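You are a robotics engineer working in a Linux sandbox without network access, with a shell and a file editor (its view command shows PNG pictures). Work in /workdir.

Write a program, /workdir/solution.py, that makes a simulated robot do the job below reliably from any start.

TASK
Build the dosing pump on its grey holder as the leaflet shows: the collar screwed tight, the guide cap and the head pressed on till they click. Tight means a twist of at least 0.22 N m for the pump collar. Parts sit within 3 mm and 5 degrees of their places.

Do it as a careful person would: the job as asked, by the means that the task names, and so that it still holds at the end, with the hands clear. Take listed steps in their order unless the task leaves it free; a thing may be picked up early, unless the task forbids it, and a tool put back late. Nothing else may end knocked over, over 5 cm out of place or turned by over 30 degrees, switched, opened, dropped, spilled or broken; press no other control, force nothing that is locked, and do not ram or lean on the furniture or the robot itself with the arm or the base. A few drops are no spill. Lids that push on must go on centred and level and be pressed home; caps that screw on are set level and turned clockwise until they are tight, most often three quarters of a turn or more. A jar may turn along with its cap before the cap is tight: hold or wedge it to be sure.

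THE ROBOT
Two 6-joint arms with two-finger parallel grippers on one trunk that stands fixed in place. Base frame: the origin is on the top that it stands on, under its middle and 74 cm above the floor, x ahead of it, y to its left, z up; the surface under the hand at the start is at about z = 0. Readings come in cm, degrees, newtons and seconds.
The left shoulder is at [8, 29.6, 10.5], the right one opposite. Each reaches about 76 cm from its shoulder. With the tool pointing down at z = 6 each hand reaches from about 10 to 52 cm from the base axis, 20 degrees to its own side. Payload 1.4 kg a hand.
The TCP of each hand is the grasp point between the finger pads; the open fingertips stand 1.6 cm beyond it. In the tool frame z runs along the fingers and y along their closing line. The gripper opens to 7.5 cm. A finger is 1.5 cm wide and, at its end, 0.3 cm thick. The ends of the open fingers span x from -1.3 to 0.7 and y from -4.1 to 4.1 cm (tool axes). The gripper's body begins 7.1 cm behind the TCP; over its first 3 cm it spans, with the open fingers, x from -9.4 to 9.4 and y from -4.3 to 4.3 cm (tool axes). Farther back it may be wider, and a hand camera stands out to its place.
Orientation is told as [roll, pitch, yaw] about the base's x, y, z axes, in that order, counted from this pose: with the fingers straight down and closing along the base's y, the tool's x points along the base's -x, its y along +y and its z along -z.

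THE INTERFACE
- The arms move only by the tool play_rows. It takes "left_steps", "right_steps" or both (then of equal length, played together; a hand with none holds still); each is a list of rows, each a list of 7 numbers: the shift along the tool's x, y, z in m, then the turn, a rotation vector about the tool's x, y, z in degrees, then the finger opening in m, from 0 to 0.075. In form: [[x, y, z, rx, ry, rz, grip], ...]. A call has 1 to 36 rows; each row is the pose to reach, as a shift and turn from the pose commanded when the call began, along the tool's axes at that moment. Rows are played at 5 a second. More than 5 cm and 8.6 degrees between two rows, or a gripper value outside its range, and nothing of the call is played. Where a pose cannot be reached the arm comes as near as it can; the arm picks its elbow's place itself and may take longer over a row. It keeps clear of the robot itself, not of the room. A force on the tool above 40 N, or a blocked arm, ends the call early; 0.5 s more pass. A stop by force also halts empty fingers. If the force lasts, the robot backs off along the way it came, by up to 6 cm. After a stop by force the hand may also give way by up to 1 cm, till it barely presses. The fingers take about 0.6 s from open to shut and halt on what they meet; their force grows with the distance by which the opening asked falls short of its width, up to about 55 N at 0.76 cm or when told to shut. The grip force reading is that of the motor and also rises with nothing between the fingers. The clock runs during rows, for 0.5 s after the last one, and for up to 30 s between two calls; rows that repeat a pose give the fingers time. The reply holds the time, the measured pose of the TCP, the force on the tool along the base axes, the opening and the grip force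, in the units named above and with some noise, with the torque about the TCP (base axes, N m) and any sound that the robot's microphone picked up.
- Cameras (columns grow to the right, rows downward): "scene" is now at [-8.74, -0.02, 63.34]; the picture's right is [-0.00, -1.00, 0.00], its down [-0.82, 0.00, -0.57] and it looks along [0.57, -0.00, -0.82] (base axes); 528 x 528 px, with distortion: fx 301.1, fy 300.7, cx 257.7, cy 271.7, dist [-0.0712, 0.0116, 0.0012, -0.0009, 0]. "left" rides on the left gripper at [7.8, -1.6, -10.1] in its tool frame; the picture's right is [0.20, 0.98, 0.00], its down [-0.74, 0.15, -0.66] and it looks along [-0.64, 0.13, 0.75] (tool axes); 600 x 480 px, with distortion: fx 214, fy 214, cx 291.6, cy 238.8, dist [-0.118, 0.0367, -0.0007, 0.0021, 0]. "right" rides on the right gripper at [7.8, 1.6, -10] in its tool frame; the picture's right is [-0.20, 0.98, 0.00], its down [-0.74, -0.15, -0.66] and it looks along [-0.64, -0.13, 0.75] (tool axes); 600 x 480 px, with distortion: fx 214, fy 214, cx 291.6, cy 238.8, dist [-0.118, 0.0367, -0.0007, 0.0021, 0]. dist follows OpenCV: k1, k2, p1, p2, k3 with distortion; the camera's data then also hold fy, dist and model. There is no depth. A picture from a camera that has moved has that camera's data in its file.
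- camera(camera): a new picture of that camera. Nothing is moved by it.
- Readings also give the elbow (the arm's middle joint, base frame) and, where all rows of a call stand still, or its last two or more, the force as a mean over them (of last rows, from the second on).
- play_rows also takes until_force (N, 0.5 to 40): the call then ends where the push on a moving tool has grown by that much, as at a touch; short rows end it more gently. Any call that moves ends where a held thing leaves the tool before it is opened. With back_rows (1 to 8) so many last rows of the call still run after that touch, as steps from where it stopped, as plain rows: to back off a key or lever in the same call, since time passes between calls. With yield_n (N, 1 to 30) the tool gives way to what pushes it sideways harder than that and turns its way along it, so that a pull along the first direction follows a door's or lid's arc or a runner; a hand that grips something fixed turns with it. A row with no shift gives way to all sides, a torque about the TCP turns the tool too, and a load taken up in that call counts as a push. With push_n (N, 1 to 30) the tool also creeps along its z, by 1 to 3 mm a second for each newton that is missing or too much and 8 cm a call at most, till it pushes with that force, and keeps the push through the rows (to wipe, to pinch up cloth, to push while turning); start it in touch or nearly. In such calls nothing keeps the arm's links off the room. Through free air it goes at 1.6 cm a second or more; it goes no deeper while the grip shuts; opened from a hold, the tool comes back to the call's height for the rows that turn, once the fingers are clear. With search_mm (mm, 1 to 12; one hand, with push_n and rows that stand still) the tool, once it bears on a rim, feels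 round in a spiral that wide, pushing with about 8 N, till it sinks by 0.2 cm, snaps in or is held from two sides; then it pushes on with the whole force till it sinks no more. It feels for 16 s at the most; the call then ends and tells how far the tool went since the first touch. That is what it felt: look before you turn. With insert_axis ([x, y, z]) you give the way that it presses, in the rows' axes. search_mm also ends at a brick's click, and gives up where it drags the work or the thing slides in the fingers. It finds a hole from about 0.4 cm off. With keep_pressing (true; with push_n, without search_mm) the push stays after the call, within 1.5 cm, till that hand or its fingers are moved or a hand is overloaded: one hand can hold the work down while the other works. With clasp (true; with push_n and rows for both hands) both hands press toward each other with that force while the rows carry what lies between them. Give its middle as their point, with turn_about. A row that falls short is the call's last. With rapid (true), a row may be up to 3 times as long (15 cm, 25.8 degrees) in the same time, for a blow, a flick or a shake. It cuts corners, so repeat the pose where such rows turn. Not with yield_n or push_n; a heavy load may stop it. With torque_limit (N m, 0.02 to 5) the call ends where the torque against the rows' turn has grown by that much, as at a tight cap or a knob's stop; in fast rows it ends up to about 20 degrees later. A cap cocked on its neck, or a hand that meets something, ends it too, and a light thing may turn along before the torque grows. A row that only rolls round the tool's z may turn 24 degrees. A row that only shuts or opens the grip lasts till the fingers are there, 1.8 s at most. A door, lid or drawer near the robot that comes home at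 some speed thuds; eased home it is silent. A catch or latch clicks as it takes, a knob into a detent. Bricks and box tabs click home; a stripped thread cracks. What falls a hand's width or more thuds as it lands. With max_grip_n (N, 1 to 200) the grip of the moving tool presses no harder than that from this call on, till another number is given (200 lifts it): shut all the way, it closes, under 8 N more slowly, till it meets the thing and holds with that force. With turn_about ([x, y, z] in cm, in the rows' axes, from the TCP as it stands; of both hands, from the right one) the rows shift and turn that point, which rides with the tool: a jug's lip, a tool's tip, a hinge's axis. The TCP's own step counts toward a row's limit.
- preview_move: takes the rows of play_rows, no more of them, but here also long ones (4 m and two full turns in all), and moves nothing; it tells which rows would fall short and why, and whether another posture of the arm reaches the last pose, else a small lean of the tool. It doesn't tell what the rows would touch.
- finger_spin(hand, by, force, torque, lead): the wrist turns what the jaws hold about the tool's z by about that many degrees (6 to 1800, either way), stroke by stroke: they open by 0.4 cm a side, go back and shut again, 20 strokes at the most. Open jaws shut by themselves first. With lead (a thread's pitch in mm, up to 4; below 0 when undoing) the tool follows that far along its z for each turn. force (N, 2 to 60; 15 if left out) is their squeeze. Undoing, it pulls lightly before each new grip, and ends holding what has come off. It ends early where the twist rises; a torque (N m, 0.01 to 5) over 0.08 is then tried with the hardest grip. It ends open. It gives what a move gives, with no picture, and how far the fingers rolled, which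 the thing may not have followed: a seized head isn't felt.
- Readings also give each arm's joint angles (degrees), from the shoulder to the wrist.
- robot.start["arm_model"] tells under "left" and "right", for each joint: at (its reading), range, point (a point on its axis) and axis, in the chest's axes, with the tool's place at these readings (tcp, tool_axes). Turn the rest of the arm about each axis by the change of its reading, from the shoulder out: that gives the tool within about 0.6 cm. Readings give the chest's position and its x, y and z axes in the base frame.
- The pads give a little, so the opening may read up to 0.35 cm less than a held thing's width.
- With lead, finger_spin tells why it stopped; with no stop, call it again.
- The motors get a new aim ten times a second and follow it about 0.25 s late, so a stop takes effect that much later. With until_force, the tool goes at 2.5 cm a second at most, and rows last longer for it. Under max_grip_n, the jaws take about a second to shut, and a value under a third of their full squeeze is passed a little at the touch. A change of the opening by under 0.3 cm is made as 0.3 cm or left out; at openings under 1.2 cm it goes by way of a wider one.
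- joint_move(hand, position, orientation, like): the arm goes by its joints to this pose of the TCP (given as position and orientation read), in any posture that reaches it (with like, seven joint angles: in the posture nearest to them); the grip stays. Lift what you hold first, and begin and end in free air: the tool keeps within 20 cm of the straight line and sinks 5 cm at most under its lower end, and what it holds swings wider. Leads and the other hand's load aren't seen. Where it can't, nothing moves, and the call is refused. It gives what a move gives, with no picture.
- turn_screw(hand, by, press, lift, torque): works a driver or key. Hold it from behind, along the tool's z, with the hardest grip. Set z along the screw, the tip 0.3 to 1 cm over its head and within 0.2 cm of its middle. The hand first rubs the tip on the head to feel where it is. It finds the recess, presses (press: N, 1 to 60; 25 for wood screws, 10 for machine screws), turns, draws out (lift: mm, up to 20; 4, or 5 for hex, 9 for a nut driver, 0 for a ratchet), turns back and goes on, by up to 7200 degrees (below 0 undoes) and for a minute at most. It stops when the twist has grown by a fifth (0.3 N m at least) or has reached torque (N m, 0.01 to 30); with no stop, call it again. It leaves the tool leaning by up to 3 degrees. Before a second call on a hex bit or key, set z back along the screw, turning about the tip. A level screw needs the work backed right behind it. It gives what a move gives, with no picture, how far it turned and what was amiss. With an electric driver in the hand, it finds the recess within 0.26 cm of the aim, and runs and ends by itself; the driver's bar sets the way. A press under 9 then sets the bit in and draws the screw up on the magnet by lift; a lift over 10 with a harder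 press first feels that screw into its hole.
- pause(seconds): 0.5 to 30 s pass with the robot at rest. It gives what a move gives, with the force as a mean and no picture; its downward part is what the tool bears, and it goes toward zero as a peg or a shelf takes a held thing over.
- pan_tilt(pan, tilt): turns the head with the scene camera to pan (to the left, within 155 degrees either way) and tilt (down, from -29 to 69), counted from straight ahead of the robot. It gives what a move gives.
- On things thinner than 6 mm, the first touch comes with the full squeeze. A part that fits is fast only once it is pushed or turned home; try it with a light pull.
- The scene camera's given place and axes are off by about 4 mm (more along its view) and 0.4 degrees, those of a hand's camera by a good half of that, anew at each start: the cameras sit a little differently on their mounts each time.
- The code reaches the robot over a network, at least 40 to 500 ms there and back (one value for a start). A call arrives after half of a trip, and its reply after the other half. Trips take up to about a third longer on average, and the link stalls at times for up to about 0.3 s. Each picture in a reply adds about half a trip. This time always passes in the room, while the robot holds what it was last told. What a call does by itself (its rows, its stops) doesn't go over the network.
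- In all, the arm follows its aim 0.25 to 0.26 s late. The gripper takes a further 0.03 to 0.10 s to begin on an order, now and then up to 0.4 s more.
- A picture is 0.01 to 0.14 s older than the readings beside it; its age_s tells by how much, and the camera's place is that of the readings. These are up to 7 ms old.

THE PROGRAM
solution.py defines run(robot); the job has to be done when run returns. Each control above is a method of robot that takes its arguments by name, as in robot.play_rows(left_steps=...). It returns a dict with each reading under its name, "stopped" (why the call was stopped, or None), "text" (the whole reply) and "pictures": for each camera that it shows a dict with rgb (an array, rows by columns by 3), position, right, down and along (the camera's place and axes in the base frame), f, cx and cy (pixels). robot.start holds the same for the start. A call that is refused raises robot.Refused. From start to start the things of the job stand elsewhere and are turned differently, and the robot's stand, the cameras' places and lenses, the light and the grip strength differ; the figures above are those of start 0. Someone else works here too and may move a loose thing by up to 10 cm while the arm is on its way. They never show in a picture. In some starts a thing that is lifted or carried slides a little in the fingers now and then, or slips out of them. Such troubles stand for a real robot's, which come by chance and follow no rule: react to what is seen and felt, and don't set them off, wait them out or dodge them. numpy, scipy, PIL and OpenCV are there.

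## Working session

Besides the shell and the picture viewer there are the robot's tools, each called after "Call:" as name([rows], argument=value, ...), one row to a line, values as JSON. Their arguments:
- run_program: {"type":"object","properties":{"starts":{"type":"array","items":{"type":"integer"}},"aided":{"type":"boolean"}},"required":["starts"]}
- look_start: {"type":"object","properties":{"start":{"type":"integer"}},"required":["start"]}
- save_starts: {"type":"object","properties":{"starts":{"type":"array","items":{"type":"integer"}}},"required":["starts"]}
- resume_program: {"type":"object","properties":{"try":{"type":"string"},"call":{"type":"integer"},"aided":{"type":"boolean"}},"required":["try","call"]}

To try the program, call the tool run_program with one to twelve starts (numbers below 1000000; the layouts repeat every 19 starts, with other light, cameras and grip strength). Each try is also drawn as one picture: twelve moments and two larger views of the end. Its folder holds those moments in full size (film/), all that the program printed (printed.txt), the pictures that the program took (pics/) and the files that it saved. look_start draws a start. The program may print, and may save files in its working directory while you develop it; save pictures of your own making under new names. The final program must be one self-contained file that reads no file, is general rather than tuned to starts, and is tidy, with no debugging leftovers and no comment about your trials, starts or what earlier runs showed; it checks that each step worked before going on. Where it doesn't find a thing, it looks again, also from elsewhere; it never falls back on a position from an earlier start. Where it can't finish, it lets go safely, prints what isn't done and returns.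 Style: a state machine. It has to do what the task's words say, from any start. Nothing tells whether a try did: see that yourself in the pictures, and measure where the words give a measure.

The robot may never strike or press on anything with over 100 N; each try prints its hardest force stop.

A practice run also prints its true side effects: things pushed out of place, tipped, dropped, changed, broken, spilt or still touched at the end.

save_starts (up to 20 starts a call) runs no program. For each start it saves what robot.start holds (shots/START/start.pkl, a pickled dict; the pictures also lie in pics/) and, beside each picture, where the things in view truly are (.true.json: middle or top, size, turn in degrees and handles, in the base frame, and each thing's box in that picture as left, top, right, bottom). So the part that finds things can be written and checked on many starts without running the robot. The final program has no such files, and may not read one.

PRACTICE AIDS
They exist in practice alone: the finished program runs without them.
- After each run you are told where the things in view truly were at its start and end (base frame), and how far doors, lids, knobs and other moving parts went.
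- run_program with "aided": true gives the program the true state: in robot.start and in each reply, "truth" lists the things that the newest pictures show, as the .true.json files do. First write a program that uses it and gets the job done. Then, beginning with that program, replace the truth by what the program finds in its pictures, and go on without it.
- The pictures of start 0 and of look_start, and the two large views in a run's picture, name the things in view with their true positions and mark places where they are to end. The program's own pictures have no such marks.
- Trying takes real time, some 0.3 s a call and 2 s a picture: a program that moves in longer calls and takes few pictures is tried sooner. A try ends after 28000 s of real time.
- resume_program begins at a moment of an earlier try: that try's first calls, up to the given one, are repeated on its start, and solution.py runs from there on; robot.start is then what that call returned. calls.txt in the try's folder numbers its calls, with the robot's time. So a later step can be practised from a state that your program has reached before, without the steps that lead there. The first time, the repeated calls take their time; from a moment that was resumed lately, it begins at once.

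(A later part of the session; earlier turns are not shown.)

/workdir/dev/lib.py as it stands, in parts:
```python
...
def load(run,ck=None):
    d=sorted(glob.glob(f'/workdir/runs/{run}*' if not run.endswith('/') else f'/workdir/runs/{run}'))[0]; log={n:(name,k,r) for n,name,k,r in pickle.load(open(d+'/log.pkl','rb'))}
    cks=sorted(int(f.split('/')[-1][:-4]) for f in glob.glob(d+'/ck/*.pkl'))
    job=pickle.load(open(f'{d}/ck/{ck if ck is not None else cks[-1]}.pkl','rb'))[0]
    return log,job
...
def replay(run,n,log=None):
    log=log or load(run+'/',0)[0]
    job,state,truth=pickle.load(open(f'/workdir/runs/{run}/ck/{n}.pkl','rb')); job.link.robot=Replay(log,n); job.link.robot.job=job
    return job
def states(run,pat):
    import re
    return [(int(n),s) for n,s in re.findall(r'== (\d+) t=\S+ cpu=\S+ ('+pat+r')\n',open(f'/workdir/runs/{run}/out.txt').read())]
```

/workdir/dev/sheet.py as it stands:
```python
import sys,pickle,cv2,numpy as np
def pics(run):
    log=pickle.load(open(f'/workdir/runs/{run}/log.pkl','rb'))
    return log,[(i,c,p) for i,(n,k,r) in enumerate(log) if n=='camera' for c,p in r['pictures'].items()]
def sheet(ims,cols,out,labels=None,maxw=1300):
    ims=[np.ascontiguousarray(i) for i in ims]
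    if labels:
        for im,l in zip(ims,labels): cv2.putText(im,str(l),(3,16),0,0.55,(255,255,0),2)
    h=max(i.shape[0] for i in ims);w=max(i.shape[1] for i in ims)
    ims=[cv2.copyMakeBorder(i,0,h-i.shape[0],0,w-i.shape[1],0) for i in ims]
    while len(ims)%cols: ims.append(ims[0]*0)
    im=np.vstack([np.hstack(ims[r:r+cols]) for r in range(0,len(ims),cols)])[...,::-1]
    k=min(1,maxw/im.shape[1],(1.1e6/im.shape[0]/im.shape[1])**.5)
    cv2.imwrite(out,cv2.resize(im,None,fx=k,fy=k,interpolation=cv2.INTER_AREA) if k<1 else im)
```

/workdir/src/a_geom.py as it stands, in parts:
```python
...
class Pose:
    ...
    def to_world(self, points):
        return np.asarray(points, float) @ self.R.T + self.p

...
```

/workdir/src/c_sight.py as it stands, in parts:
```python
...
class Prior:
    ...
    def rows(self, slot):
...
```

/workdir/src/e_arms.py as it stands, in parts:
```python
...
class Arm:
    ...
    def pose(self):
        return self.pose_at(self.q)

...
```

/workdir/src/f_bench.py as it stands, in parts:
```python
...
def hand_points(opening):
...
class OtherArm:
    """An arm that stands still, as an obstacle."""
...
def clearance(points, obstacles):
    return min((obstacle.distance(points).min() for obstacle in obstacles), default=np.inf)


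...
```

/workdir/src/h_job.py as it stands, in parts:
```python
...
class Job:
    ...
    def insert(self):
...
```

Call:
run_program(starts=[41,23,45,46,29,30,31,33,34,35,36,37], aided=true)

```text
start 41: the program ran to its end; ended at 516 s after 271 calls; force stops 0; side effects: none; picture: runs/027_start41/film.png
truly, at the start (base frame, cm): gasket middle [33.6, 6.9, 1.9], turned -90.0 degrees; pump barrel middle [18.8, 27.7, 4.2], turned -63.0 degrees; valve ball middle [33.6, 24.4, 0.8], turned -135.0 degrees; ball cage middle [42.4, -4.3, 0.9], turned 164.0 degrees; pump spring middle [43.9, -10.8, 1.5], turned -39.0 degrees; piston middle [13.4, -6.6, 3.8], turned -77.0 degrees; pump collar middle [42.1, 6.9, 1.1], turned -3.0 degrees; guide cap middle [25.8, -16.5, 1.0], turned 11.0 degrees; pump head middle [38.2, -23.2, 1.5], turned 173.0 degrees; blue dish soap bottle middle [36.0, 30.0, 6.9], turned -83.0 degrees; green screw cap middle [25.5, 31.0, 1.8], turned -90.0 degrees; blue nozzle middle [22.5, 37.0, 0.9], turned -90.0 degrees; yellow nozzle middle [23.5, 43.0, 0.9], turned -90.0 degrees; leaflet middle [56.9, -9.0, 13.3], turned -90.0 degrees; green dust cover middle [22.5, 50.0, 1.3], turned -90.0 degrees; leaflet middle [56.9, 54.0, 13.3], turned -90.0 degrees
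truly, at the end (base frame, cm): gasket middle [27.8, -4.9, 8.2], turned -65.0 degrees; pump barrel middle [17.8, 35.4, 2.2], turned -14.0 degrees; valve ball middle [33.6, 24.4, 0.8], turned -135.0 degrees; ball cage middle [42.4, -4.3, 0.9], turned 164.0 degrees; pump spring middle [43.9, -10.8, 1.5], turned -39.0 degrees; piston middle [13.4, -6.6, 3.8], turned -77.0 degrees; pump collar middle [42.1, 6.9, 1.1], turned -3.0 degrees; guide cap middle [25.8, -16.5, 1.0], turned 11.0 degrees; pump head middle [38.2, -23.2, 1.5], turned 173.0 degrees; blue dish soap bottle middle [36.0, 30.0, 6.9], turned -83.0 degrees; green screw cap middle [25.5, 31.0, 1.8], turned -90.0 degrees; blue nozzle middle [22.5, 37.0, 0.9], turned -90.0 degrees; yellow nozzle middle [23.5, 43.0, 0.9], turned -90.0 degrees; green dust cover middle [22.5, 50.0, 1.3], turned -90.0 degrees; leaflet middle [56.9, 54.0, 13.3], turned -90.0 degrees; green dish soap bottle middle [37.0, 70.0, 6.9], turned -99.0 degrees
barrel: the fingers have not got it
barrel: it is nowhere to be seen
barrel: it is nowhere to be seen
barrel: it is nowhere to be seen
barrel: it is nowhere to be seen
barrel: it is nowhere to be seen
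barrel: it is nowhere to be seen
barrel: it is not where it was seen
barrel: it is nowhere to be seen
Not done: barrel, ball, cage, spring, piston, collar, cap, head
END
recover_barrel

start 23: the program ran to its end; ended at 865 s after 478 calls; force stops 0; side effects: none; picture: runs/027_start23/film.png
truly, at the start (base frame, cm): gasket middle [38.7, 12.5, 1.9], turned -90.0 degrees; pump barrel middle [21.9, 5.8, 4.2], turned -36.0 degrees; valve ball middle [42.7, 17.9, 0.8], turned 176.0 degrees; ball cage middle [49.9, 21.1, 0.9], turned 158.0 degrees; pump spring middle [23.1, -0.9, 1.5], turned 117.0 degrees; piston middle [47.1, 3.7, 3.8], turned 70.0 degrees; pump collar middle [36.8, -25.5, 1.1], turned 90.0 degrees; guide cap middle [47.3, -26.0, 1.0], turned 104.0 degrees; pump head middle [37.9, -13.9, 1.5], turned 24.0 degrees; blue dish soap bottle middle [41.0, 35.0, 6.9], turned -83.0 degrees; green screw cap middle [30.5, 36.0, 1.8], turned -90.0 degrees; blue nozzle middle [27.5, 42.0, 0.9], turned -90.0 degrees; yellow nozzle middle [28.5, 48.0, 0.9], turned -90.0 degrees; leaflet middle [62.0, -5.0, 13.3], turned -91.0 degrees; green dust cover middle [27.5, 55.0, 1.3], turned -90.0 degrees; leaflet middle [61.9, 59.0, 13.3], turned -90.0 degrees
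truly, at the end (base frame, cm): piston middle [32.9, 0.1, 11.6], turned 59.0 degrees; pump collar middle [33.0, 0.0, 7.9], turned 119.0 degrees; guide cap middle [33.0, 0.0, 10.3], turned 150.0 degrees; pump head middle [33.2, -2.4, 15.4], turned -84.0 degrees; green screw cap middle [30.5, 36.0, 1.8], turned -90.0 degrees; blue nozzle middle [27.5, 42.0, 0.9], turned -90.0 degrees; blue dish soap bottle middle [41.0, 35.0, 6.9], turned -83.0 degrees; yellow nozzle middle [28.5, 48.0, 0.9], turned -90.0 degrees
END
finish_

start 45: the program ran to its end; ended at 796 s after 466 calls; force stops 0; side effects: none; picture: runs/027_start45/film.png
truly, at the start (base frame, cm): gasket middle [34.1, 7.5, 1.9], turned -89.0 degrees; pump barrel middle [10.6, -1.0, 4.2], turned 103.0 degrees; valve ball middle [27.7, 23.5, 0.8], turned -18.0 degrees; ball cage middle [31.9, 17.0, 0.9], turned 91.0 degrees; pump spring middle [34.8, -26.7, 1.5], turned -138.0 degrees; piston middle [42.0, 13.3, 3.8], turned -19.0 degrees; pump collar middle [14.9, -11.0, 1.1], turned 7.0 degrees; guide cap middle [23.3, -17.5, 1.0], turned 148.0 degrees; pump head middle [39.4, -11.4, 1.5], turned 170.0 degrees; blue dish soap bottle middle [36.0, 30.0, 6.9], turned -83.0 degrees; green screw cap middle [25.5, 31.0, 1.8], turned -90.0 degrees; blue nozzle middle [22.5, 37.0, 0.9], turned -90.0 degrees; yellow nozzle middle [23.5, 43.0, 0.9], turned -90.0 degrees; leaflet middle [56.9, -9.0, 13.3], turned -90.0 degrees; green dust cover middle [22.5, 50.0, 1.3], turned -90.0 degrees; leaflet middle [56.9, 54.0, 13.3], turned -90.0 degrees
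truly, at the end (base frame, cm): gasket middle [27.9, -5.0, 8.2], turned -56.0 degrees; pump barrel middle [27.9, -5.0, 6.0], turned 71.0 degrees; piston middle [27.8, -4.9, 11.6], turned -51.0 degrees; pump collar middle [14.9, -11.0, 1.1], turned 7.0 degrees; guide cap middle [23.3, -17.5, 1.0], turned 148.0 degrees; pump head middle [39.4, -11.4, 1.5], turned 170.0 degrees; blue dish soap bottle middle [36.0, 30.0, 6.9], turned -83.0 degrees; green screw cap middle [25.5, 31.0, 1.8], turned -90.0 degrees; blue nozzle middle [22.5, 37.0, 0.9], turned -90.0 degrees; yellow nozzle middle [23.5, 43.0, 0.9], turned -90.0 degrees; green dust cover middle [22.5, 50.0, 1.3], turned -90.0 degrees; leaflet middle [56.9, 54.0, 13.3], turned -90.0 degrees; green dish soap bottle middle [37.0, 70.0, 6.9], turned -99.0 degrees; leaflet middle [56.9, -9.0, 13.3], turned -90.0 degrees
piston: it does not sit right
piston: it is not where it was seen
piston: it is nowhere to be seen
piston: it is nowhere to be seen
piston: it is nowhere to be seen
piston: it is nowhere to be seen
piston: it is nowhere to be seen
piston: it is nowhere to be seen
piston: it is nowhere to be seen
Not done: piston, collar, cap, head
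END
recover_piston

start 46: the program ran to its end; ended at 868 s after 546 calls; force stops 0; side effects: none; picture: runs/027_start46/film.png
truly, at the start (base frame, cm): gasket middle [38.7, 11.9, 1.9], turned -91.0 degrees; pump barrel middle [17.4, 14.9, 4.2], turned 72.0 degrees; valve ball middle [46.0, 4.7, 0.8], turned 101.0 degrees; ball cage middle [48.5, 21.5, 0.9], turned 106.0 degrees; pump spring middle [29.9, -19.9, 1.5], turned 120.0 degrees; piston middle [23.5, 1.7, 3.8], turned -130.0 degrees; pump collar middle [24.2, -12.4, 1.1], turned 83.0 degrees; guide cap middle [40.8, -10.2, 1.0], turned -66.0 degrees; pump head middle [38.8, -32.7, 1.5], turned -6.0 degrees; green screw cap middle [30.5, 36.0, 1.8], turned -90.0 degrees; blue dish soap bottle middle [41.0, 35.0, 6.9], turned -83.0 degrees; blue nozzle middle [27.5, 42.0, 0.9], turned -90.0 degrees; yellow nozzle middle [28.5, 48.0, 0.9], turned -90.0 degrees; green dust cover middle [27.5, 55.0, 1.3], turned -90.0 degrees; leaflet middle [60.8, -9.3, 13.3], turned -92.0 degrees; leaflet middle [61.9, 59.0, 13.3], turned -90.0 degrees
truly, at the end (base frame, cm): pump barrel middle [33.1, 0.0, 6.0], turned 45.0 degrees; piston middle [33.1, 0.0, 11.6], turned -125.0 degrees; pump collar middle [33.0, 0.0, 7.9], turned 78.0 degrees; guide cap middle [33.1, 0.0, 10.3], turned -48.0 degrees; pump head middle [33.2, -2.5, 15.4], turned -89.0 degrees; green screw cap middle [30.5, 36.0, 1.8], turned -90.0 degrees; blue nozzle middle [27.5, 42.0, 0.9], turned -90.0 degrees; blue dish soap bottle middle [41.0, 35.0, 6.9], turned -83.0 degrees; yellow nozzle middle [28.5, 48.0, 0.9], turned -90.0 degrees
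head: the right arm fell short
head: no grasp reaches it
head: no grasp reaches it
head: no grasp reaches it
head: no grasp reaches it
head: no grasp reaches it
head: no grasp reaches it
head: no grasp reaches it
head: no grasp reaches it
Not done: head
END
recover_head

start 29: the program ran to its end; ended at 166 s after 97 calls; force stops 0; side effects: none; picture: runs/027_start29/film.png
truly, at the start (base frame, cm): gasket middle [38.0, 13.2, 1.9], turned -85.0 degrees; pump barrel middle [47.0, 7.6, 4.2], turned 153.0 degrees; valve ball middle [47.0, 27.9, 0.8], turned -73.0 degrees; ball cage middle [35.2, 24.2, 0.9], turned 60.0 degrees; pump spring middle [17.6, -19.2, 1.5], turned 71.0 degrees; piston middle [43.8, -4.1, 3.8], turned 133.0 degrees; pump collar middle [32.7, -13.4, 1.1], turned -142.0 degrees; guide cap middle [23.6, 5.1, 1.0], turned 174.0 degrees; pump head middle [43.7, -22.2, 1.5], turned 162.0 degrees; blue dish soap bottle middle [41.0, 35.0, 6.9], turned -83.0 degrees; green screw cap middle [30.5, 36.0, 1.8], turned -90.0 degrees; blue nozzle middle [27.5, 42.0, 0.9], turned -90.0 degrees; yellow nozzle middle [28.5, 48.0, 0.9], turned -90.0 degrees; leaflet middle [62.1, -5.6, 13.3], turned -89.0 degrees; green dust cover middle [27.5, 55.0, 1.3], turned -90.0 degrees; leaflet middle [61.9, 59.0, 13.3], turned -90.0 degrees
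truly, at the end (base frame, cm): gasket middle [24.9, 24.0, 0.2], turned 14.0 degrees; pump barrel middle [47.0, 7.6, 4.2], turned 153.0 degrees; ball cage middle [35.2, 24.2, 0.9], turned 60.0 degrees; pump spring middle [17.6, -19.2, 1.5], turned 71.0 degrees; piston middle [43.8, -4.1, 3.8], turned 133.0 degrees; pump collar middle [32.7, -13.4, 1.1], turned -142.0 degrees; guide cap middle [23.6, 5.1, 1.0], turned 174.0 degrees; pump head middle [43.7, -22.2, 1.5], turned 162.0 degrees; green screw cap middle [30.5, 36.0, 1.8], turned -90.0 degrees; blue nozzle middle [27.5, 42.0, 0.9], turned -90.0 degrees; blue dish soap bottle middle [41.0, 35.0, 6.9], turned -83.0 degrees; yellow nozzle middle [28.5, 48.0, 0.9], turned -90.0 degrees
gasket: the right arm fell short
gasket: the right arm fell short
gasket: the right arm fell short
gasket: the right arm fell short
gasket: the right arm fell short
gasket: the right arm fell short
gasket: the right arm fell short
gasket: the right arm fell short
gasket: the right arm fell short
Not done: gasket, barrel, ball, cage, spring, piston, collar, cap, head
END
recover_gasket

start 30: the program ran to its end; ended at 1045 s after 610 calls; force stops 0; side effects: none; picture: runs/027_start30/film.png
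truly, at the start (base frame, cm): gasket middle [38.8, 7.5, 1.9], turned -94.0 degrees; pump barrel middle [23.5, 6.8, 4.2], turned -108.0 degrees; valve ball middle [45.1, -8.8, 0.8], turned 13.0 degrees; ball cage middle [33.6, 19.7, 0.9], turned -133.0 degrees; pump spring middle [47.7, 12.0, 1.5], turned -63.0 degrees; piston middle [27.3, 17.5, 3.8], turned 70.0 degrees; pump collar middle [31.2, -17.7, 1.1], turned -8.0 degrees; guide cap middle [22.5, -25.8, 1.0], turned -58.0 degrees; pump head middle [46.1, -26.1, 1.5], turned 82.0 degrees; blue dish soap bottle middle [40.9, 30.0, 6.9], turned -83.0 degrees; green screw cap middle [30.5, 31.0, 1.8], turned -90.0 degrees; blue nozzle middle [27.5, 37.0, 0.9], turned -90.0 degrees; yellow nozzle middle [28.5, 43.0, 0.9], turned -90.0 degrees; green dust cover middle [27.5, 50.0, 1.3], turned -90.0 degrees; leaflet middle [62.7, -10.1, 13.3], turned -90.0 degrees; leaflet middle [61.9, 54.0, 13.3], turned -90.0 degrees
truly, at the end (base frame, cm): pump barrel middle [33.0, -5.0, 6.0], turned -106.0 degrees; piston middle [33.0, -5.0, 11.6], turned 49.0 degrees; pump collar middle [33.0, -5.0, 7.9], turned 1.0 degrees; guide cap middle [33.0, -5.0, 10.3], turned 29.0 degrees; pump head middle [33.0, -7.5, 15.4], turned -90.0 degrees; blue nozzle middle [27.5, 37.0, 0.9], turned -90.0 degrees; green screw cap middle [30.5, 31.0, 1.8], turned -90.0 degrees; yellow nozzle middle [28.5, 43.0, 0.9], turned -90.0 degrees; blue dish soap bottle middle [40.9, 30.0, 6.9], turned -83.0 degrees; green dust cover middle [27.5, 50.0, 1.3], turned -90.0 degrees; green dish soap bottle middle [42.0, 70.0, 6.9], turned -99.0 degrees
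spring: it is not where it was seen
spring: it is not where it was seen
spring: it is not where it was seen
END
finish_

start 31: the program ran to its end; ended at 360 s after 165 calls; force stops 0; side effects: none; picture: runs/027_start31/film.png
truly, at the start (base frame, cm): gasket middle [39.2, 12.5, 1.9], turned -89.0 degrees; pump barrel middle [45.9, 5.1, 4.2], turned -89.0 degrees; valve ball middle [35.3, 18.7, 0.8], turned 119.0 degrees; ball cage middle [23.8, 16.8, 0.9], turned 52.0 degrees; pump spring middle [38.5, -27.8, 1.5], turned -11.0 degrees; piston middle [43.5, -0.9, 3.8], turned 108.0 degrees; pump collar middle [20.9, 1.7, 1.1], turned 108.0 degrees; guide cap middle [43.2, -9.2, 1.0], turned -148.0 degrees; pump head middle [31.3, -19.1, 1.5], turned -90.0 degrees; blue dish soap bottle middle [41.0, 35.0, 6.9], turned -83.0 degrees; green screw cap middle [30.5, 36.0, 1.8], turned -90.0 degrees; blue nozzle middle [27.5, 42.0, 0.9], turned -90.0 degrees; yellow nozzle middle [28.5, 48.0, 0.9], turned -90.0 degrees; leaflet middle [61.6, -3.7, 13.3], turned -89.0 degrees; green dust cover middle [27.5, 55.0, 1.3], turned -90.0 degrees; leaflet middle [61.9, 59.0, 13.3], turned -90.0 degrees
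truly, at the end (base frame, cm): gasket middle [33.0, -0.1, 8.2], turned -51.0 degrees; pump barrel middle [48.3, -1.2, 4.2], turned -90.0 degrees; valve ball middle [35.3, 18.7, 0.8], turned 119.0 degrees; ball cage middle [23.8, 16.8, 0.9], turned 52.0 degrees; piston middle [43.5, -0.9, 3.8], turned 108.0 degrees; pump collar middle [20.9, 1.7, 1.1], turned 108.0 degrees; guide cap middle [43.2, -9.2, 1.0], turned -148.0 degrees; pump head middle [31.3, -19.1, 1.5], turned -90.0 degrees; leaflet middle [61.6, -3.7, 13.3], turned -89.0 degrees; green screw cap middle [30.5, 36.0, 1.8], turned -90.0 degrees; blue nozzle middle [27.5, 42.0, 0.9], turned -90.0 degrees; blue dish soap bottle middle [41.0, 35.0, 6.9], turned -83.0 degrees; yellow nozzle middle [28.5, 48.0, 0.9], turned -90.0 degrees; green dust cover middle [27.5, 55.0, 1.3], turned -90.0 degrees
barrel: it is not where it was seen
barrel: it is nowhere to be seen
barrel: the fingers have not got it
barrel: the fingers have not got it
Traceback (most recent call last):
  File "/workdir/dev/harness.py", line 55, in drive
  File "/workdir/src/h_job.py", line 207, in advance
  File "/workdir/src/h_job.py", line 598, in recover
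  File "/workdir/src/h_job.py", line 73, in release
  File "/workdir/src/e_arms.py", line 253, in rise
  File "/workdir/src/e_arms.py", line 113, in pose
  File "/workdir/src/e_arms.py", line 116, in pose_at
TypeError: unsupported operand type(s) for +: 'NoneType' and 'float'
END
recover_barrel

start 33: the program ran to its end; ended at 141 s after 91 calls; force stops 0; side effects: none; picture: runs/027_start33/film.png
truly, at the start (base frame, cm): gasket middle [38.5, 12.3, 1.9], turned -92.0 degrees; pump barrel middle [26.8, 5.5, 4.2], turned -115.0 degrees; valve ball middle [23.1, 17.5, 0.8], turned 39.0 degrees; ball cage middle [35.0, 29.9, 0.9], turned 49.0 degrees; pump spring middle [46.8, 3.8, 1.5], turned 10.0 degrees; piston middle [41.4, -12.2, 3.8], turned 167.0 degrees; pump collar middle [35.8, -20.6, 1.1], turned -178.0 degrees; guide cap middle [29.8, -28.5, 1.0], turned 85.0 degrees; pump head middle [18.7, 2.6, 1.5], turned 90.0 degrees; green screw cap middle [30.5, 36.0, 1.8], turned -90.0 degrees; blue dish soap bottle middle [41.0, 35.0, 6.9], turned -83.0 degrees; blue nozzle middle [27.5, 42.0, 0.9], turned -90.0 degrees; yellow nozzle middle [28.5, 48.0, 0.9], turned -90.0 degrees; green dust cover middle [27.5, 55.0, 1.3], turned -90.0 degrees; leaflet middle [61.7, -4.8, 13.3], turned -90.0 degrees; leaflet middle [61.9, 59.0, 13.3], turned -90.0 degrees
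truly, at the end (base frame, cm): gasket middle [26.5, 26.2, 0.2], turned 11.0 degrees; pump barrel middle [26.8, 5.5, 4.2], turned -115.0 degrees; valve ball middle [23.1, 17.5, 0.8], turned 39.0 degrees; ball cage middle [35.0, 29.9, 0.9], turned 49.0 degrees; pump spring middle [46.8, 3.8, 1.5], turned 10.0 degrees; piston middle [41.4, -12.2, 3.8], turned 167.0 degrees; pump collar middle [35.8, -20.6, 1.1], turned -178.0 degrees; guide cap middle [29.8, -28.5, 1.0], turned 85.0 degrees; pump head middle [18.7, 2.6, 1.5], turned 90.0 degrees; green screw cap middle [30.5, 36.0, 1.8], turned -90.0 degrees; blue nozzle middle [27.5, 42.0, 0.9], turned -90.0 degrees; blue dish soap bottle middle [41.0, 35.0, 6.9], turned -83.0 degrees; yellow nozzle middle [28.5, 48.0, 0.9], turned -90.0 degrees; green dust cover middle [27.5, 55.0, 1.3], turned -90.0 degrees
gasket: the right arm fell short
gasket: the right arm fell short
gasket: the right arm fell short
gasket: the right arm fell short
gasket: the right arm fell short
gasket: the right arm fell short
gasket: the right arm fell short
gasket: the right arm fell short
gasket: the right arm fell short
Not done: gasket, barrel, ball, cage, spring, piston, collar, cap, head
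END
recover_gasket

start 34: the program ran to its end; ended at 611 s after 275 calls; force stops 0; side effects: none; picture: runs/027_start34/film.png
truly, at the start (base frame, cm): gasket middle [38.7, 12.5, 1.9], turned -90.0 degrees; pump barrel middle [53.0, 22.6, 4.2], turned 79.0 degrees; valve ball middle [43.9, 8.5, 0.8], turned 46.0 degrees; ball cage middle [48.2, 16.5, 0.9], turned 178.0 degrees; pump spring middle [43.0, -3.4, 1.5], turned 57.0 degrees; piston middle [40.3, -20.9, 3.8], turned 167.0 degrees; pump collar middle [22.1, 10.0, 1.1], turned 170.0 degrees; guide cap middle [17.4, -16.1, 1.0], turned -116.0 degrees; pump head middle [33.9, -9.8, 1.5], turned 82.0 degrees; blue dish soap bottle middle [41.0, 35.0, 6.9], turned -83.0 degrees; green screw cap middle [30.5, 36.0, 1.8], turned -90.0 degrees; blue nozzle middle [27.5, 42.0, 0.9], turned -90.0 degrees; leaflet middle [60.4, -8.4, 13.3], turned -92.0 degrees; yellow nozzle middle [28.5, 48.0, 0.9], turned -90.0 degrees; green dust cover middle [27.5, 55.0, 1.3], turned -90.0 degrees; leaflet middle [61.9, 59.0, 13.3], turned -90.0 degrees
truly, at the end (base frame, cm): gasket middle [33.0, 0.0, 8.2], turned -56.0 degrees; pump barrel middle [53.0, 22.6, 4.2], turned 79.0 degrees; valve ball middle [43.9, 8.5, 0.8], turned 46.0 degrees; ball cage middle [48.2, 16.5, 0.9], turned 178.0 degrees; pump spring middle [43.0, -3.4, 1.5], turned 57.0 degrees; piston middle [40.3, -20.9, 3.8], turned 167.0 degrees; pump collar middle [22.1, 10.0, 1.1], turned 170.0 degrees; guide cap middle [17.4, -16.1, 1.0], turned -116.0 degrees; pump head middle [33.9, -9.8, 1.5], turned 82.0 degrees; green screw cap middle [30.5, 36.0, 1.8], turned -90.0 degrees; blue nozzle middle [27.5, 42.0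, 0.9], turned -90.0 degrees; blue dish soap bottle middle [41.0, 35.0, 6.9], turned -83.0 degrees; yellow nozzle middle [28.5, 48.0, 0.9], turned -90.0 degrees; green dust cover middle [27.5, 55.0, 1.3], turned -90.0 degrees
barrel: it is nowhere to be seen
barrel: it is nowhere to be seen
barrel: it is nowhere to be seen
barrel: it is nowhere to be seen
barrel: it is nowhere to be seen
barrel: it is nowhere to be seen
barrel: it is nowhere to be seen
barrel: it is nowhere to be seen
barrel: it is nowhere to be seen
Not done: barrel, ball, cage, spring, piston, collar, cap, head
END
recover_barrel

start 35: the program ran to its end; ended at 850 s after 479 calls; force stops 0; side effects: none; picture: runs/027_start35/film.png
truly, at the start (base frame, cm): gasket middle [38.4, 7.7, 1.9], turned -99.0 degrees; pump barrel middle [36.4, 17.4, 4.2], turned 133.0 degrees; valve ball middle [48.0, 10.4, 0.8], turned -3.0 degrees; ball cage middle [46.8, 5.9, 0.9], turned 26.0 degrees; pump spring middle [42.6, -14.5, 1.5], turned -153.0 degrees; piston middle [24.3, -13.1, 3.8], turned -72.0 degrees; pump collar middle [27.5, -29.6, 1.1], turned 115.0 degrees; guide cap middle [17.7, -1.8, 1.0], turned -90.0 degrees; pump head middle [8.7, -8.7, 1.5], turned 148.0 degrees; blue dish soap bottle middle [41.0, 30.0, 6.9], turned -83.0 degrees; green screw cap middle [30.5, 31.0, 1.8], turned -90.0 degrees; blue nozzle middle [27.5, 37.0, 0.9], turned -90.0 degrees; yellow nozzle middle [28.5, 43.0, 0.9], turned -90.0 degrees; green dust cover middle [27.5, 50.0, 1.3], turned -90.0 degrees; leaflet middle [62.8, -9.2, 13.3], turned -91.0 degrees; leaflet middle [61.9, 54.0, 13.3], turned -90.0 degrees
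truly, at the end (base frame, cm): pump barrel middle [33.0, -5.0, 6.0], turned 92.0 degrees; piston middle [33.0, -5.0, 11.6], turned -73.0 degrees; pump collar middle [33.0, -5.0, 7.9], turned 149.0 degrees; guide cap middle [33.0, -5.0, 10.3], turned -114.0 degrees; pump head middle [33.1, -7.5, 15.4], turned -89.0 degrees; blue nozzle middle [27.5, 37.0, 0.9], turned -90.0 degrees; green screw cap middle [30.5, 31.0, 1.8], turned -90.0 degrees; yellow nozzle middle [28.5, 43.0, 0.9], turned -90.0 degrees; blue dish soap bottle middle [41.0, 30.0, 6.9], turned -83.0 degrees; green dust cover middle [27.5, 50.0, 1.3], turned -90.0 degrees
END
finish_

start 36: the program ran to its end; ended at 555 s after 280 calls; force stops 0; side effects: none; picture: runs/027_start36/film.png
truly, at the start (base frame, cm): gasket middle [39.0, 12.2, 1.9], turned -92.0 degrees; pump barrel middle [14.3, 3.1, 4.2], turned 169.0 degrees; valve ball middle [49.2, -15.0, 0.8], turned 17.0 degrees; ball cage middle [43.9, -8.0, 0.9], turned -88.0 degrees; pump spring middle [22.2, -1.3, 1.5], turned -27.0 degrees; piston middle [49.5, 8.3, 3.8], turned -174.0 degrees; pump collar middle [42.0, -16.4, 1.1], turned -35.0 degrees; guide cap middle [43.4, 3.2, 1.0], turned -155.0 degrees; pump head middle [27.4, -15.2, 1.5], turned 112.0 degrees; blue dish soap bottle middle [41.0, 35.0, 6.9], turned -83.0 degrees; green screw cap middle [30.5, 36.0, 1.8], turned -90.0 degrees; blue nozzle middle [27.5, 42.0, 0.9], turned -90.0 degrees; yellow nozzle middle [28.5, 48.0, 0.9], turned -90.0 degrees; leaflet middle [63.1, -5.6, 13.3], turned -90.0 degrees; green dust cover middle [27.5, 55.0, 1.3], turned -90.0 degrees; leaflet middle [61.9, 59.0, 13.3], turned -90.0 degrees
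truly, at the end (base frame, cm): gasket middle [32.4, -0.3, 8.2], turned -56.0 degrees; pump barrel middle [14.3, 3.1, 4.2], turned 169.0 degrees; valve ball middle [49.2, -15.0, 0.8], turned 17.0 degrees; ball cage middle [43.9, -8.0, 0.9], turned -88.0 degrees; pump spring middle [22.2, -1.3, 1.5], turned -27.0 degrees; piston middle [49.5, 8.3, 3.8], turned -174.0 degrees; pump collar middle [42.0, -16.4, 1.1], turned -35.0 degrees; guide cap middle [43.4, 3.2, 1.0], turned -155.0 degrees; pump head middle [27.4, -15.2, 1.5], turned 112.0 degrees; green screw cap middle [30.5, 36.0, 1.8], turned -90.0 degrees; blue nozzle middle [27.5, 42.0, 0.9], turned -90.0 degrees; blue dish soap bottle middle [41.0, 35.0, 6.9], turned -83.0 degrees; yellow nozzle middle [28.5, 48.0, 0.9], turned -90.0 degrees; green dust cover middle [27.5, 55.0, 1.3], turned -90.0 degrees
gasket: it is not on the pump
gasket: it is nowhere to be seen
gasket: it is nowhere to be seen
gasket: it is nowhere to be seen
gasket: it is nowhere to be seen
gasket: it is nowhere to be seen
gasket: it is nowhere to be seen
gasket: it is nowhere to be seen
gasket: it is not where it was seen
Not done: gasket, barrel, ball, cage, spring, piston, collar, cap, head
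END
recover_gasket

start 37: the program ran to its end; ended at 939 s after 561 calls; force stops 0; side effects: none; picture: runs/027_start37/film.png
truly, at the start (base frame, cm): gasket middle [37.7, 12.2, 1.9], turned -91.0 degrees; pump barrel middle [29.9, 24.6, 4.2], turned 83.0 degrees; valve ball middle [48.6, 21.1, 0.8], turned -112.0 degrees; ball cage middle [14.0, 12.2, 0.9], turned 89.0 degrees; pump spring middle [28.2, -9.0, 1.5], turned 139.0 degrees; piston middle [42.0, -9.1, 3.8], turned 33.0 degrees; pump collar middle [27.7, -17.5, 1.1], turned 104.0 degrees; guide cap middle [42.9, -1.8, 1.0], turned 118.0 degrees; pump head middle [42.2, -20.6, 1.5], turned 126.0 degrees; blue dish soap bottle middle [41.0, 35.0, 6.9], turned -83.0 degrees; green screw cap middle [30.5, 36.0, 1.8], turned -90.0 degrees; blue nozzle middle [27.5, 42.0, 0.9], turned -90.0 degrees; yellow nozzle middle [28.5, 48.0, 0.9], turned -90.0 degrees; leaflet middle [62.1, -7.6, 13.3], turned -90.0 degrees; green dust cover middle [27.5, 55.0, 1.3], turned -90.0 degrees; leaflet middle [61.9, 59.0, 13.3], turned -90.0 degrees
truly, at the end (base frame, cm): piston middle [33.0, 0.1, 11.6], turned 47.0 degrees; pump collar middle [33.0, 0.0, 7.9], turned 130.0 degrees; guide cap middle [33.0, 0.0, 10.3], turned 85.0 degrees; pump head middle [33.0, -2.3, 15.5], turned -88.0 degrees; green screw cap middle [30.5, 36.0, 1.8], turned -90.0 degrees; blue nozzle middle [27.5, 42.0, 0.9], turned -90.0 degrees; blue dish soap bottle middle [41.0, 35.0, 6.9], turned -83.0 degrees; yellow nozzle middle [28.5, 48.0, 0.9], turned -90.0 degrees
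spring: it is not where it was seen
collar: it is not where it was seen
END
finish_
```

```bash
cd /workdir/runs && grep -v "cal \|slide err" 027_start29/out.txt | sed -n 1,32p | cut -c1-260; echo ......; grep -v "cal \|slide err" 027_start46/out.txt | tail -62 | head -30 | cut -c1-260
```

```text
== 0 t=0.0 cpu=0 start_gasket
     anchor left
     anchor left
     anchor right
== 7 t=13.0 cpu=1 survey_gasket
  scan 1 cage(35,24) cap(24,5) head(46,-23) coll(32,-14) pist(44,-4) gask(38,13) ball(47,28)
== 8 t=13.0 cpu=5 calibrate_gasket
     anchor left
     anchor right
  scan 9 cage(35,24) cap(24,5) head(46,-23) coll(32,-14) pist(44,-4) gask(38,13) ball(47,28) spri(17,-19) barr(47,8)
== 31 t=57.1 cpu=17 find_gasket
  scan 1 cage(35,24) cap(24,5) head(46,-23) coll(32,-14) pist(44,-4) gask(38,13) ball(47,28) spri(17,-19) barr(47,8)
== 32 t=57.1 cpu=20 approach_gasket
  grasp left [-87.44  22.     1.4    2.15] radial -29
== 33 t=77.7 cpu=24 pick_gasket
  part [37.99 13.28  1.66] sup 0.85 toolerr [0.33 0.27 4.31] true [38.0, 13.2, 1.9] tilt 0 z [1.7, 2.1]
  part [37.99 13.28  1.66] sup 0.88 toolerr [-0.03  0.1   2.12] true [38.0, 13.2, 1.9] tilt 0 z [1.7, 2.1]
     anchor left
  part [37.99 13.28  1.66] sup 0.85 toolerr [0.03 0.01 0.49] true [38.0, 13.2, 1.9] tilt 0 z [1.7, 2.1]
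     anchor left
  part [37.99 13.28  1.67] sup 0.89 toolerr [-0.07  0.05  0.02] true [38.0, 13.2, 1.9] tilt 0 z [1.7, 2.1]
  grip (0, 12) 0.6 12.6
     anchor left
== 45 t=93.3 cpu=26 carry_gasket
   [47 play_rows] None ['right hand out of reach, approached as far as the arm can: row 11 (row 11: the arm would meet the other arm; short by 1.1 cm and 3.0 degrees)']
     anchor right
gasket: the right arm fell short
== 48 t=101.3 cpu=26 recover_gasket
== 49 t=102.9 cpu=26 carry_gasket
   [51 play_rows] None ['right hand out of reach, approached as far as the arm can: row 2 (row 2: the arm would meet the other arm; short by 1.0 cm and 2.0 degrees)']
     anchor right
gasket: the right arm fell short
......
   load -13.0 [-0.1  -0.21 14.29] 0.1 [0.4, 0.5, 14.9]
   load -16.0 [-0.18 -0.3  14.06] 1.4 [-1.8, -2.2, 17.4]
   load -19.0 [-0.37 -0.23 13.99] 0.3 [0.6, -0.2, 19.2]
   [512 play_rows] None ['heard: snap']
   load -22.0 [-0.13 -0.33 13.28] 2.1 [-1.9, -0.8, 21.9]
     anchor right
  held [ 0.04 -0.04 13.96] tilt 0.7 yaw -90 sup [0.87 0.57] in [0.76 0.   2.92] o 3.84 F [2.0, 2.5, 9.8] true [33.1, -2.5, 15.4] tilt 1 z [13.9, 16.9] yaw -89.0
== 516 t=817.2 cpu=175 let_go_head
   [517 play_rows] None ["right hand out of reach, approached as far as the arm can: row 1 (row 1: the arm can't take that pose from this posture; short by 0.0 cm and 5.0 degrees)"]
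     anchor right
head: the right arm fell short
== 518 t=821.8 cpu=175 recover_head
  grip (5.26,) 5.24 0.0
== 520 t=824.5 cpu=175 find_head
  scan 1 head(47,-2)
== 523 t=832.0 cpu=177 approach_head
head: no grasp reaches it
== 523 t=832.0 cpu=177 recover_head
  grip (5.26,) 5.24 0.1
== 525 t=836.4 cpu=177 find_head
  scan 1 head(47,-2)
== 526 t=836.4 cpu=179 approach_head
head: no grasp reaches it
== 526 t=836.4 cpu=179 recover_head
  grip (5.26,) 5.24 0.0
== 528 t=840.8 cpu=179 find_head
  scan 1 head(47,-2)
== 529 t=840.8 cpu=181 approach_head
head: no grasp reaches it
== 529 t=840.8 cpu=181 recover_head
```

```bash
cd /workdir/dev && cat > t28.py <<'EOF'
from lib import *
for run in sorted(glob.glob('/workdir/runs/02[5-7]*')):
    run=run.split('/')[-1]; log=load(run+'/',0)[0]; o=[]
    for n,s in states(run,r'align_\w+|recover_gasket')[:9]:
        job=replay(run,n,log)
        if not job.grasp or not job.held: continue
        a,w=job.arm,job.watcher
        pts=np.vstack([w.pose.to_world(hand_points(w.opening))])
        o.append(f"{s[:2]}{s.split('_')[1][:3]}{a.hand[0]} {clearance(pts,[OtherArm(a,a.q)]):.1f}")
        if s.startswith('rec'): print(n,a.pose.p,w.pose.p,job.grasp[1:],a.q,w.q,w.opening); break
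    print(run,*o)
log=load('027_start29/',0)[0]
print(len(log[47][1]['right_steps']),log[47][2]['text'][:600])
EOF
python t28.py
```

```text
025_start20 algasl 4.3 albarl 3.1 alball 2.4 alcagl 2.3 alsprr 2.1 alpisl 3.0 alcolr 1.8 alcapr 2.7
025_start21 algasl 4.2 albarl 3.5
025_start22 algasl 0.3
025_start24 algasl 4.6 albarl 3.1 alball 2.7 alcagl 2.5 alsprr 2.4 alpisr 3.1 alcolr 1.3 alcapr 2.7 alhear 0.7
025_start25 algasr 4.5 albarl 3.1 alball 2.4 alcagl 2.4 alsprr 2.1 alpisr 2.7 alcolr 1.4 alcapr 2.1 alhear 1.8
026_start20 algasl 4.0 albarl 2.8 alball 2.5 alcagl 2.2 alsprr 2.2 alpisl 2.9 alcolr 1.6 alcapr 2.7 alhear 2.6
026_start21 algasl 4.2 albarl 3.2 alball 2.1 alcagr 2.5 alsprl 2.5 alpisr 2.9 alpisr 3.0 alcolr 1.4 alcapr 2.3
026_start22 algasl 0.3 albarr 3.9
026_start26
026_start27
026_start28 algasl 0.8 albarl 3.0 albalr 2.4 alcagl 2.5 alsprr 2.1 alpisr 2.9 alcolr 1.5 alcapr 2.9 alhear 2.3
027_start23 algasl 4.6 albarl 3.1 alball 2.5 alcagl 2.4 alsprl 2.5 alpisl 3.0 alcolr 1.6 alcapr 2.4 alhear 2.4
48 [30.91 -1.47 12.59] [ 24.88 -14.84  18.01] (np.float64(-87.43597547039923), 22, 1.4, 2.15) [52.2  17.18 84.75 54.54 91.94  4.68] [ 36.14 -10.25 100.83  73.39  89.71   2.44] 7.5
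027_start29 regasl 1.1
027_start30 algasl 4.7 albarl 3.0 albalr 2.6 alcagl 2.4 alsprl 2.4 alpisl 2.9 alcolr 1.6 alcapr 2.6 alhear 0.2
027_start31 algasl 4.9
43 [31.3  -0.91 12.07] [ 25.16 -14.28  17.89] (np.float64(-87.65119534135923), 22, 1.4, 2.15) [52.65 17.07 86.27 52.19 91.36  2.32] [ 38.1  -11.56 101.76  71.5   87.7   -0.29] 7.5
027_start33 regasl 0.7
027_start34 algasl 4.2
027_start35 algasl 0.4 albarl 2.9 alball 2.6 alcagl 2.6 alsprr 2.1 alpisr 3.3 alcolr 1.7 alcapr 2.6 alhear 0.3
027_start36 algasl 4.7
027_start37 algasl 0.9 albarl 2.6 alball 2.4 alcagl 2.5 alsprr 2.3 alpisr 3.1 alcolr 1.9 alcapr 2.6 alhear 1.4
027_start41 algasl 3.7
027_start45 algasl 3.6 albarr 2.4 alball 1.3 alcagl 1.4 alsprr 1.4 alpisl 2.2
027_start46 algasl 4.7 albarl 3.0 alball 2.4 alcagl 2.6 alsprr 2.4 alpisl 3.1 alcolr 1.6 alcapr 2.3 alhear 2.7
15 time_s: 100.3
left_position: [31.05, -1.91, 12.73]
left_orientation: [-0.1, -23.6, -47.1]
left_force: [-2.0, 2.9, -0.6]
left_ft_torque: [0.03, 0.05, -0.02]
left_opening: 0.6
left_finger_force: 12.8
left_joint angles: [52.2, 17.2, 0.0, 84.8, 54.5, 91.9, 4.6]
left_elbow: [12.01, 22.32, 35.69]
right_position: [25.44, -15.45, 17.92]
right_orientation: [0.9, -16.0, 33.6]
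right_force: [1.5, -0.4, 1.3]
right_ft_torque: [-0.04, 0.08, 0.02]
right_opening: 7.5
right_finger_force: 0.0
right_joint angles: [36.2, -10.3, 0.0, 100.8, 73.4, 89.8, 2.5]
right_elbow: [3.79, -31.63, 36.51]
right hand out of reach
```

```bash
cd /workdir/dev && cat > calls.py <<'EOF'
from lib import *
run,lo,hi=sys.argv[1],int(sys.argv[2]),int(sys.argv[3]); log=load(run+'/',0)[0]
for n in range(lo,hi+1):
    name,k,r=log[n]
    if name=='camera': print(n,'cam',k['camera']); continue
    h=k.get('hand') or next((x[:-6] for x in k if x.endswith('_steps')),'left'); rows=k.get(h+'_steps')
    ex=[l[:230] for l in r['text'].split('\n') if 'reach' in l or 'heard' in l or 'allow' in l]
    print(n,name[:5],h[0],len(rows) if rows else '',(np.array(rows[-1])*[100,100,100,1,1,1,100]).round(1) if rows else '',{a:b for a,b in k.items() if a not in(h+'_steps','hand','like','position','orientation')} or '','->',r[h+'_position'],r[h+'_orientation'],'q',np.delete(r[h+'_joint angles'],2),'o',r[h+'_opening'],'F',r[h+'_force'],r['stopped'] or '',*ex)
EOF
python calls.py 027_start46 504 520; python - <<'EOF'
import sys; sys.path.insert(0,'/workdir/dev')
from lib import *
job=load('027_start46/',0)[1]; print(job.arms[1].chain.range)
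EOF
```

```text
504 cam left
505 play_ r 2 [0. 0. 0. 0. 0. 0. 0.] {'max_grip_n': 200} -> [32.43, 0.49, 18.42] [0.6, -27.3, 45.9] q [49.2 14.6 76.  62.1 90.9  2.9] o 3.84 F [0.3, -0.8, 4.6]  right joints allow a turn about the tool's z of: [120.0, -60.0]
506 play_ r 5 [ 0.2 -0.  -0.1  0.1  2.5  0.1  0. ]  -> [32.41, 0.46, 18.37] [0.5, -25.8, 46.0] q [49.1 16.2 73.7 64.4 90.9  2.9] o 3.84 F [-2.1, -3.2, 3.9]  right joints allow a turn about the tool's z of: [120.0, -60.0]
507 play_ r 5 [ 1.4 -0.1  0.7  0.1  3.3  0.   0. ]  -> [32.42, 0.33, 18.25] [0.6, -25.5, 45.8] q [48.9 16.2 73.9 64.5 90.8  2.8] o 3.84 F [-0.3, 0.2, 6.8]  right joints allow a turn about the tool's z of: [120.0, -50.0]
508 play_ r 6 [ 0.9  0.2  1.4 -0.1  2.4 -0.4  0. ]  -> [32.32, 0.47, 17.76] [0.6, -25.2, 46.1] q [49.2 16.2 75.  63.6 90.8  2.8] o 3.84 F [0.2, 0.2, 11.9]  right joints allow a turn about the tool's z of: [120.0, -40.0]
509 play_ r 7 [ 1.  -0.4  0.1  0.7  1.   0.1  0. ]  -> [32.31, 0.31, 17.68] [0.5, -26.0, 46.0] q [49.1 15.1 76.7 62.2 90.9  2.8] o 3.84 F [0.4, 0.5, 14.9]  right joints allow a turn about the tool's z of: [120.0, -40.0]
510 play_ r 7 [ 1.1 -0.   1.3 -0.1  5.3 -0.   0. ]  -> [32.29, 0.28, 17.44] [0.5, -24.5, 46.0] q [49.  16.5 75.1 63.9 90.8  2.8] o 3.84 F [-1.8, -2.2, 17.4]  right joints allow a turn about the tool's z of: [120.0, -40.0]
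511 play_ r 9 [ 0.6  0.3  0.1 -0.3 -0.6  0.4  0. ]  -> [32.06, 0.31, 17.38] [0.6, -25.6, 46.0] q [49.3 15.  77.4 62.  90.8  3. ] o 3.84 F [0.6, -0.2, 19.2]  right joints allow a turn about the tool's z of: [120.0, -30.0]
512 play_ r 8 [ 0.2 -0.6  1.6  0.2  3.4 -0.5  0. ]  -> [32.37, 0.29, 16.65] [0.4, -23.8, 46.1] q [49.  16.9 76.3 63.  90.7  2.6] o 3.84 F [-1.9, -0.8, 21.9]  right joints allow a turn about the tool's z of: [120.0, -30.0] heard: snap
513 joint r    -> [32.55, 0.43, 17.37] [0.4, -25.2, 46.0] q [49.  16.4 75.6 62.8 90.9  2.7] o 3.84 F [-0.1, -0.1, 4.3] 
514 play_ r 3 [ 1.  -0.1  1.1  0.2  2.9 -0.   0. ]  -> [32.49, 0.48, 17.33] [0.4, -25.3, 46.0] q [49.1 16.2 76.  62.5 90.9  2.7] o 3.84 F [2.0, 2.5, 9.8]  right joints allow a turn about the tool's z of: [120.0, -50.0]
515 cam right
516 cam left
517 play_ r 2 [0.  0.  0.  0.  0.  0.  5.3]  -> [32.55, 0.47, 17.4] [0.4, -25.6, 46.0] q [49.  16.1 75.9 62.4 90.9  2.7] o 5.24 F [1.5, -0.2, -0.6]  right hand out of reach, approached as far as the arm can: row 1 (row 1: the arm can't take that pose from this posture; short by 0.0 cm and 5.0 degrees) right joints allow a turn about the tool's z of: [120.0, -40.0]
518 joint r    -> [32.55, 0.47, 17.4] [0.4, -25.6, 46.0] q [49.  16.1 75.9 62.4 90.9  2.7] o 5.24 F [0.4, 0.0, -0.4] 
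519 play_ r 2 [0.  0.  0.  0.  0.  0.  5.3]  -> [32.55, 0.47, 17.4] [0.4, -25.6, 46.0] q [49.  16.1 75.9 62.4 90.9  2.7] o 5.24 F [0.6, 0.0, 0.1]  right joints allow a turn about the tool's z of: [120.0, -40.0]
520 play_ r 6 [-1.1  0.  -1.9  0.1  1.6 -0.   5.3]  -> [32.51, 0.35, 19.82] [0.3, -24.3, 46.0] q [48.9 18.8 66.4 70.5 90.9  2.7] o 5.24 F [-3.5, -4.3, -3.3]  right joints allow a turn about the tool's z of: [120.0, -30.0]
[[-148.  173.]
 [ -88.  118.]
 [   2.  175.]
 [ -88.   88.]
 [   2.  178.]
 [-118.  118.]]
```

```bash
cd /workdir/runs && grep -v "cal \|slide err\|nudge err" 027_start23/out.txt | tail -28 | cut -c1-230; echo ......; grep -v "cal \|slide err" 027_start36/out.txt | sed -n 12,42p | cut -c1-230
```

```text
== 438 t=803.0 cpu=141 align_head
  held [-0.06 -0.04 18.38] tilt 1.2 yaw -91 sup [0.9  0.45] in [ 0.77 -0.02  2.76] o 3.86 F [-3.5, -4.2, -4.3] true [33.1, -2.4, 19.8] tilt 0 z [18.3, 21.3] yaw -90.0
  stem [-0.09 -0.06 15.4 ] 1.0 true [33.0, 0.0, 11.6] tilt 0 z [7.8, 15.4]
  held [-0.05 -0.11 16.47] tilt 1.3 yaw -90 sup [0.89 0.21] in [ 0.78 -0.02  2.75] o 3.86 F [4.4, 2.8, 2.5] true [33.2, -2.4, 17.9] tilt 1 z [16.4, 19.4] yaw -89.0
  held [-0.03 -0.11 15.97] tilt 0.1 yaw -90 sup [0.9  0.32] in [ 0.78 -0.02  2.74] o 3.86 F [3.4, 3.1, 2.5] true [33.2, -2.5, 17.4] tilt 1 z [15.9, 18.9] yaw -89.0
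  held [-0.08 -0.11 15.97] tilt 0.2 yaw -90 sup [0.91 0.28] in [ 0.79 -0.02  2.74] o 3.86 F [1.6, 1.4, 1.2] true [33.1, -2.5, 17.4] tilt 1 z [15.9, 18.9] yaw -89.0
== 451 t=817.9 cpu=151 insert_head
  held [-0.04 -0.   15.18] tilt 1.5 yaw -90 sup [0.9  0.57] in [ 0.79 -0.02  2.74] o 3.86 F [-1.0, -2.3, -0.7] true [33.2, -2.4, 16.6] tilt 1 z [15.1, 18.1] yaw -89.0
  held [-0.03  0.02 15.1 ] tilt 0.9 yaw -90 sup [0.91 0.59] in [ 0.79 -0.02  2.73] o 3.86 F [1.6, 3.2, 5.3] true [33.1, -2.4, 16.5] tilt 3 z [14.8, 18.1] yaw -89.0
     anchor right
  held [-0.03  0.03 14.98] tilt 0.9 yaw -90 sup [0.92 0.55] in [ 0.8  -0.02  2.73] o 3.86 F [-0.2, 0.8, 7.9] true [33.1, -2.4, 16.4] tilt 2 z [14.7, 18.0] yaw -89.0
== 461 t=831.9 cpu=156 press_head
  grip (0, 200) 3.84 53.0
   load -4.0 [-0.03 -0.05 14.97] 0.2 [-2.3, -1.9, 2.4]
   load -7.0 [-0.07 -0.02 14.95] 0.2 [-1.0, -1.1, 7.7]
   load -10.0 [-0.19 -0.18 14.55] 0.4 [0.2, 0.9, 9.0]
   load -13.0 [-0.14 -0.06 14.26] 0.6 [-2.4, -3.1, 17.0]
   load -16.0 [-0.22 -0.12 14.29] 0.1 [0.0, 1.1, 17.5]
   [468 play_rows] None ['heard: snap']
   load -19.0 [-0.21 -0.31 13.76] 2.2 [-2.1, -0.1, 18.1]
     anchor right
  held [-0.09 -0.03 13.98] tilt 1.4 yaw -90 sup [0.91 0.55] in [ 0.8  -0.02  2.73] o 3.84 F [0.8, 1.6, 6.4] true [33.1, -2.4, 15.4] tilt 1 z [13.9, 16.9] yaw -89.0
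== 472 t=849.2 cpu=158 let_go_head
  grip (5.26,) 5.24 0.0
== 474 t=854.7 cpu=158 check_head
  built head [-0.15 -0.06 14.  ] tilt 1.3 yaw -89.9 0.89 true [33.1, -2.4, 15.4] tilt 1 z [13.9, 16.9] yaw -89.0
== 476 t=854.7 cpu=160 done_head
== 476 t=854.7 cpu=160 finish_
......
== 32 t=52.8 cpu=14 find_gasket
  scan 1 cap(44,3) cage(44,-8) coll(43,-16) head(29,-18) pist(50,8) spri(23,-1) gask(39,12) ball(50,-15) barr(15,3)
== 33 t=52.8 cpu=18 approach_gasket
  grasp left [-87.94  22.     1.4   -2.15] radial -26
== 34 t=70.5 cpu=21 pick_gasket
  part [39.45 12.19  1.66] sup 0.88 toolerr [0.3  0.51 4.64] true [39.0, 12.2, 1.9] tilt 0 z [1.7, 2.1]
     anchor left
  part [39.45 12.19  1.65] sup 0.91 toolerr [0.14 0.08 2.14] true [39.0, 12.2, 1.9] tilt 0 z [1.7, 2.1]
     anchor left
  part [39.44 12.19  1.65] sup 0.93 toolerr [-0.03  0.    0.56] true [39.0, 12.2, 1.9] tilt 0 z [1.7, 2.1]
     nudge err [-0.21  0.1 ]
     nudge err [-0.16  0.09]
     nudge err [ 0.05 -0.02]
     nudge err [-0.18  0.05]
  part [39.44 12.19  1.65] sup 0.88 toolerr [-0.18  0.06  0.04] true [39.0, 12.2, 1.9] tilt 0 z [1.7, 2.1]
  grip (0, 12) 0.59 11.9
== 49 t=89.3 cpu=23 carry_gasket
     anchor left
== 52 t=97.6 cpu=23 align_gasket
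  held [ 0.27 -0.09 10.01] tilt 1.5 yaw 42 sup [0.79 0.95] in [ 0.05 -2.11  1.65] o 0.59 F [3.0, -1.9, 0.9] true [33.3, -0.1, 10.3] tilt 2 z [10.0, 10.6]
  held [-0.01  0.1   9.25] tilt 0.3 yaw 43 sup [0.66 0.74] in [ 0.05 -2.1   1.65] o 0.59 F [2.0, -1.8, 0.3] true [33.0, 0.1, 9.5] tilt 1 z [9.3, 9.8]
  held [ 0.15 -0.08  8.7 ] tilt 0.5 yaw 43 sup [0.58 0.65] in [ 0.06 -2.1   1.64] o 0.59 F [0.8, 0.6, 2.6] true [33.2, -0.1, 9.0] tilt 0 z [8.7, 9.2]
     nudge err [-0.12  0.11]
     nudge err [ 0.07 -0.02]
     nudge err [-0.09  0.02]
     nudge err [-0.01  0.08]
  held [-0.12 -0.01  8.58] tilt 0.4 yaw 43 sup [0.63 0.5 ] in [ 0.07 -2.1   1.65] o 0.59 F [-0.9, 1.4, -0.9] true [32.9, 0.0, 8.9] tilt 1 z [8.6, 9.1]
     nudge err [ 0.09 -0.09]
     nudge err [ 0.05 -0.06]
     nudge err [ 0.03 -0.07]
     nudge err [-0.07  0.06]
```

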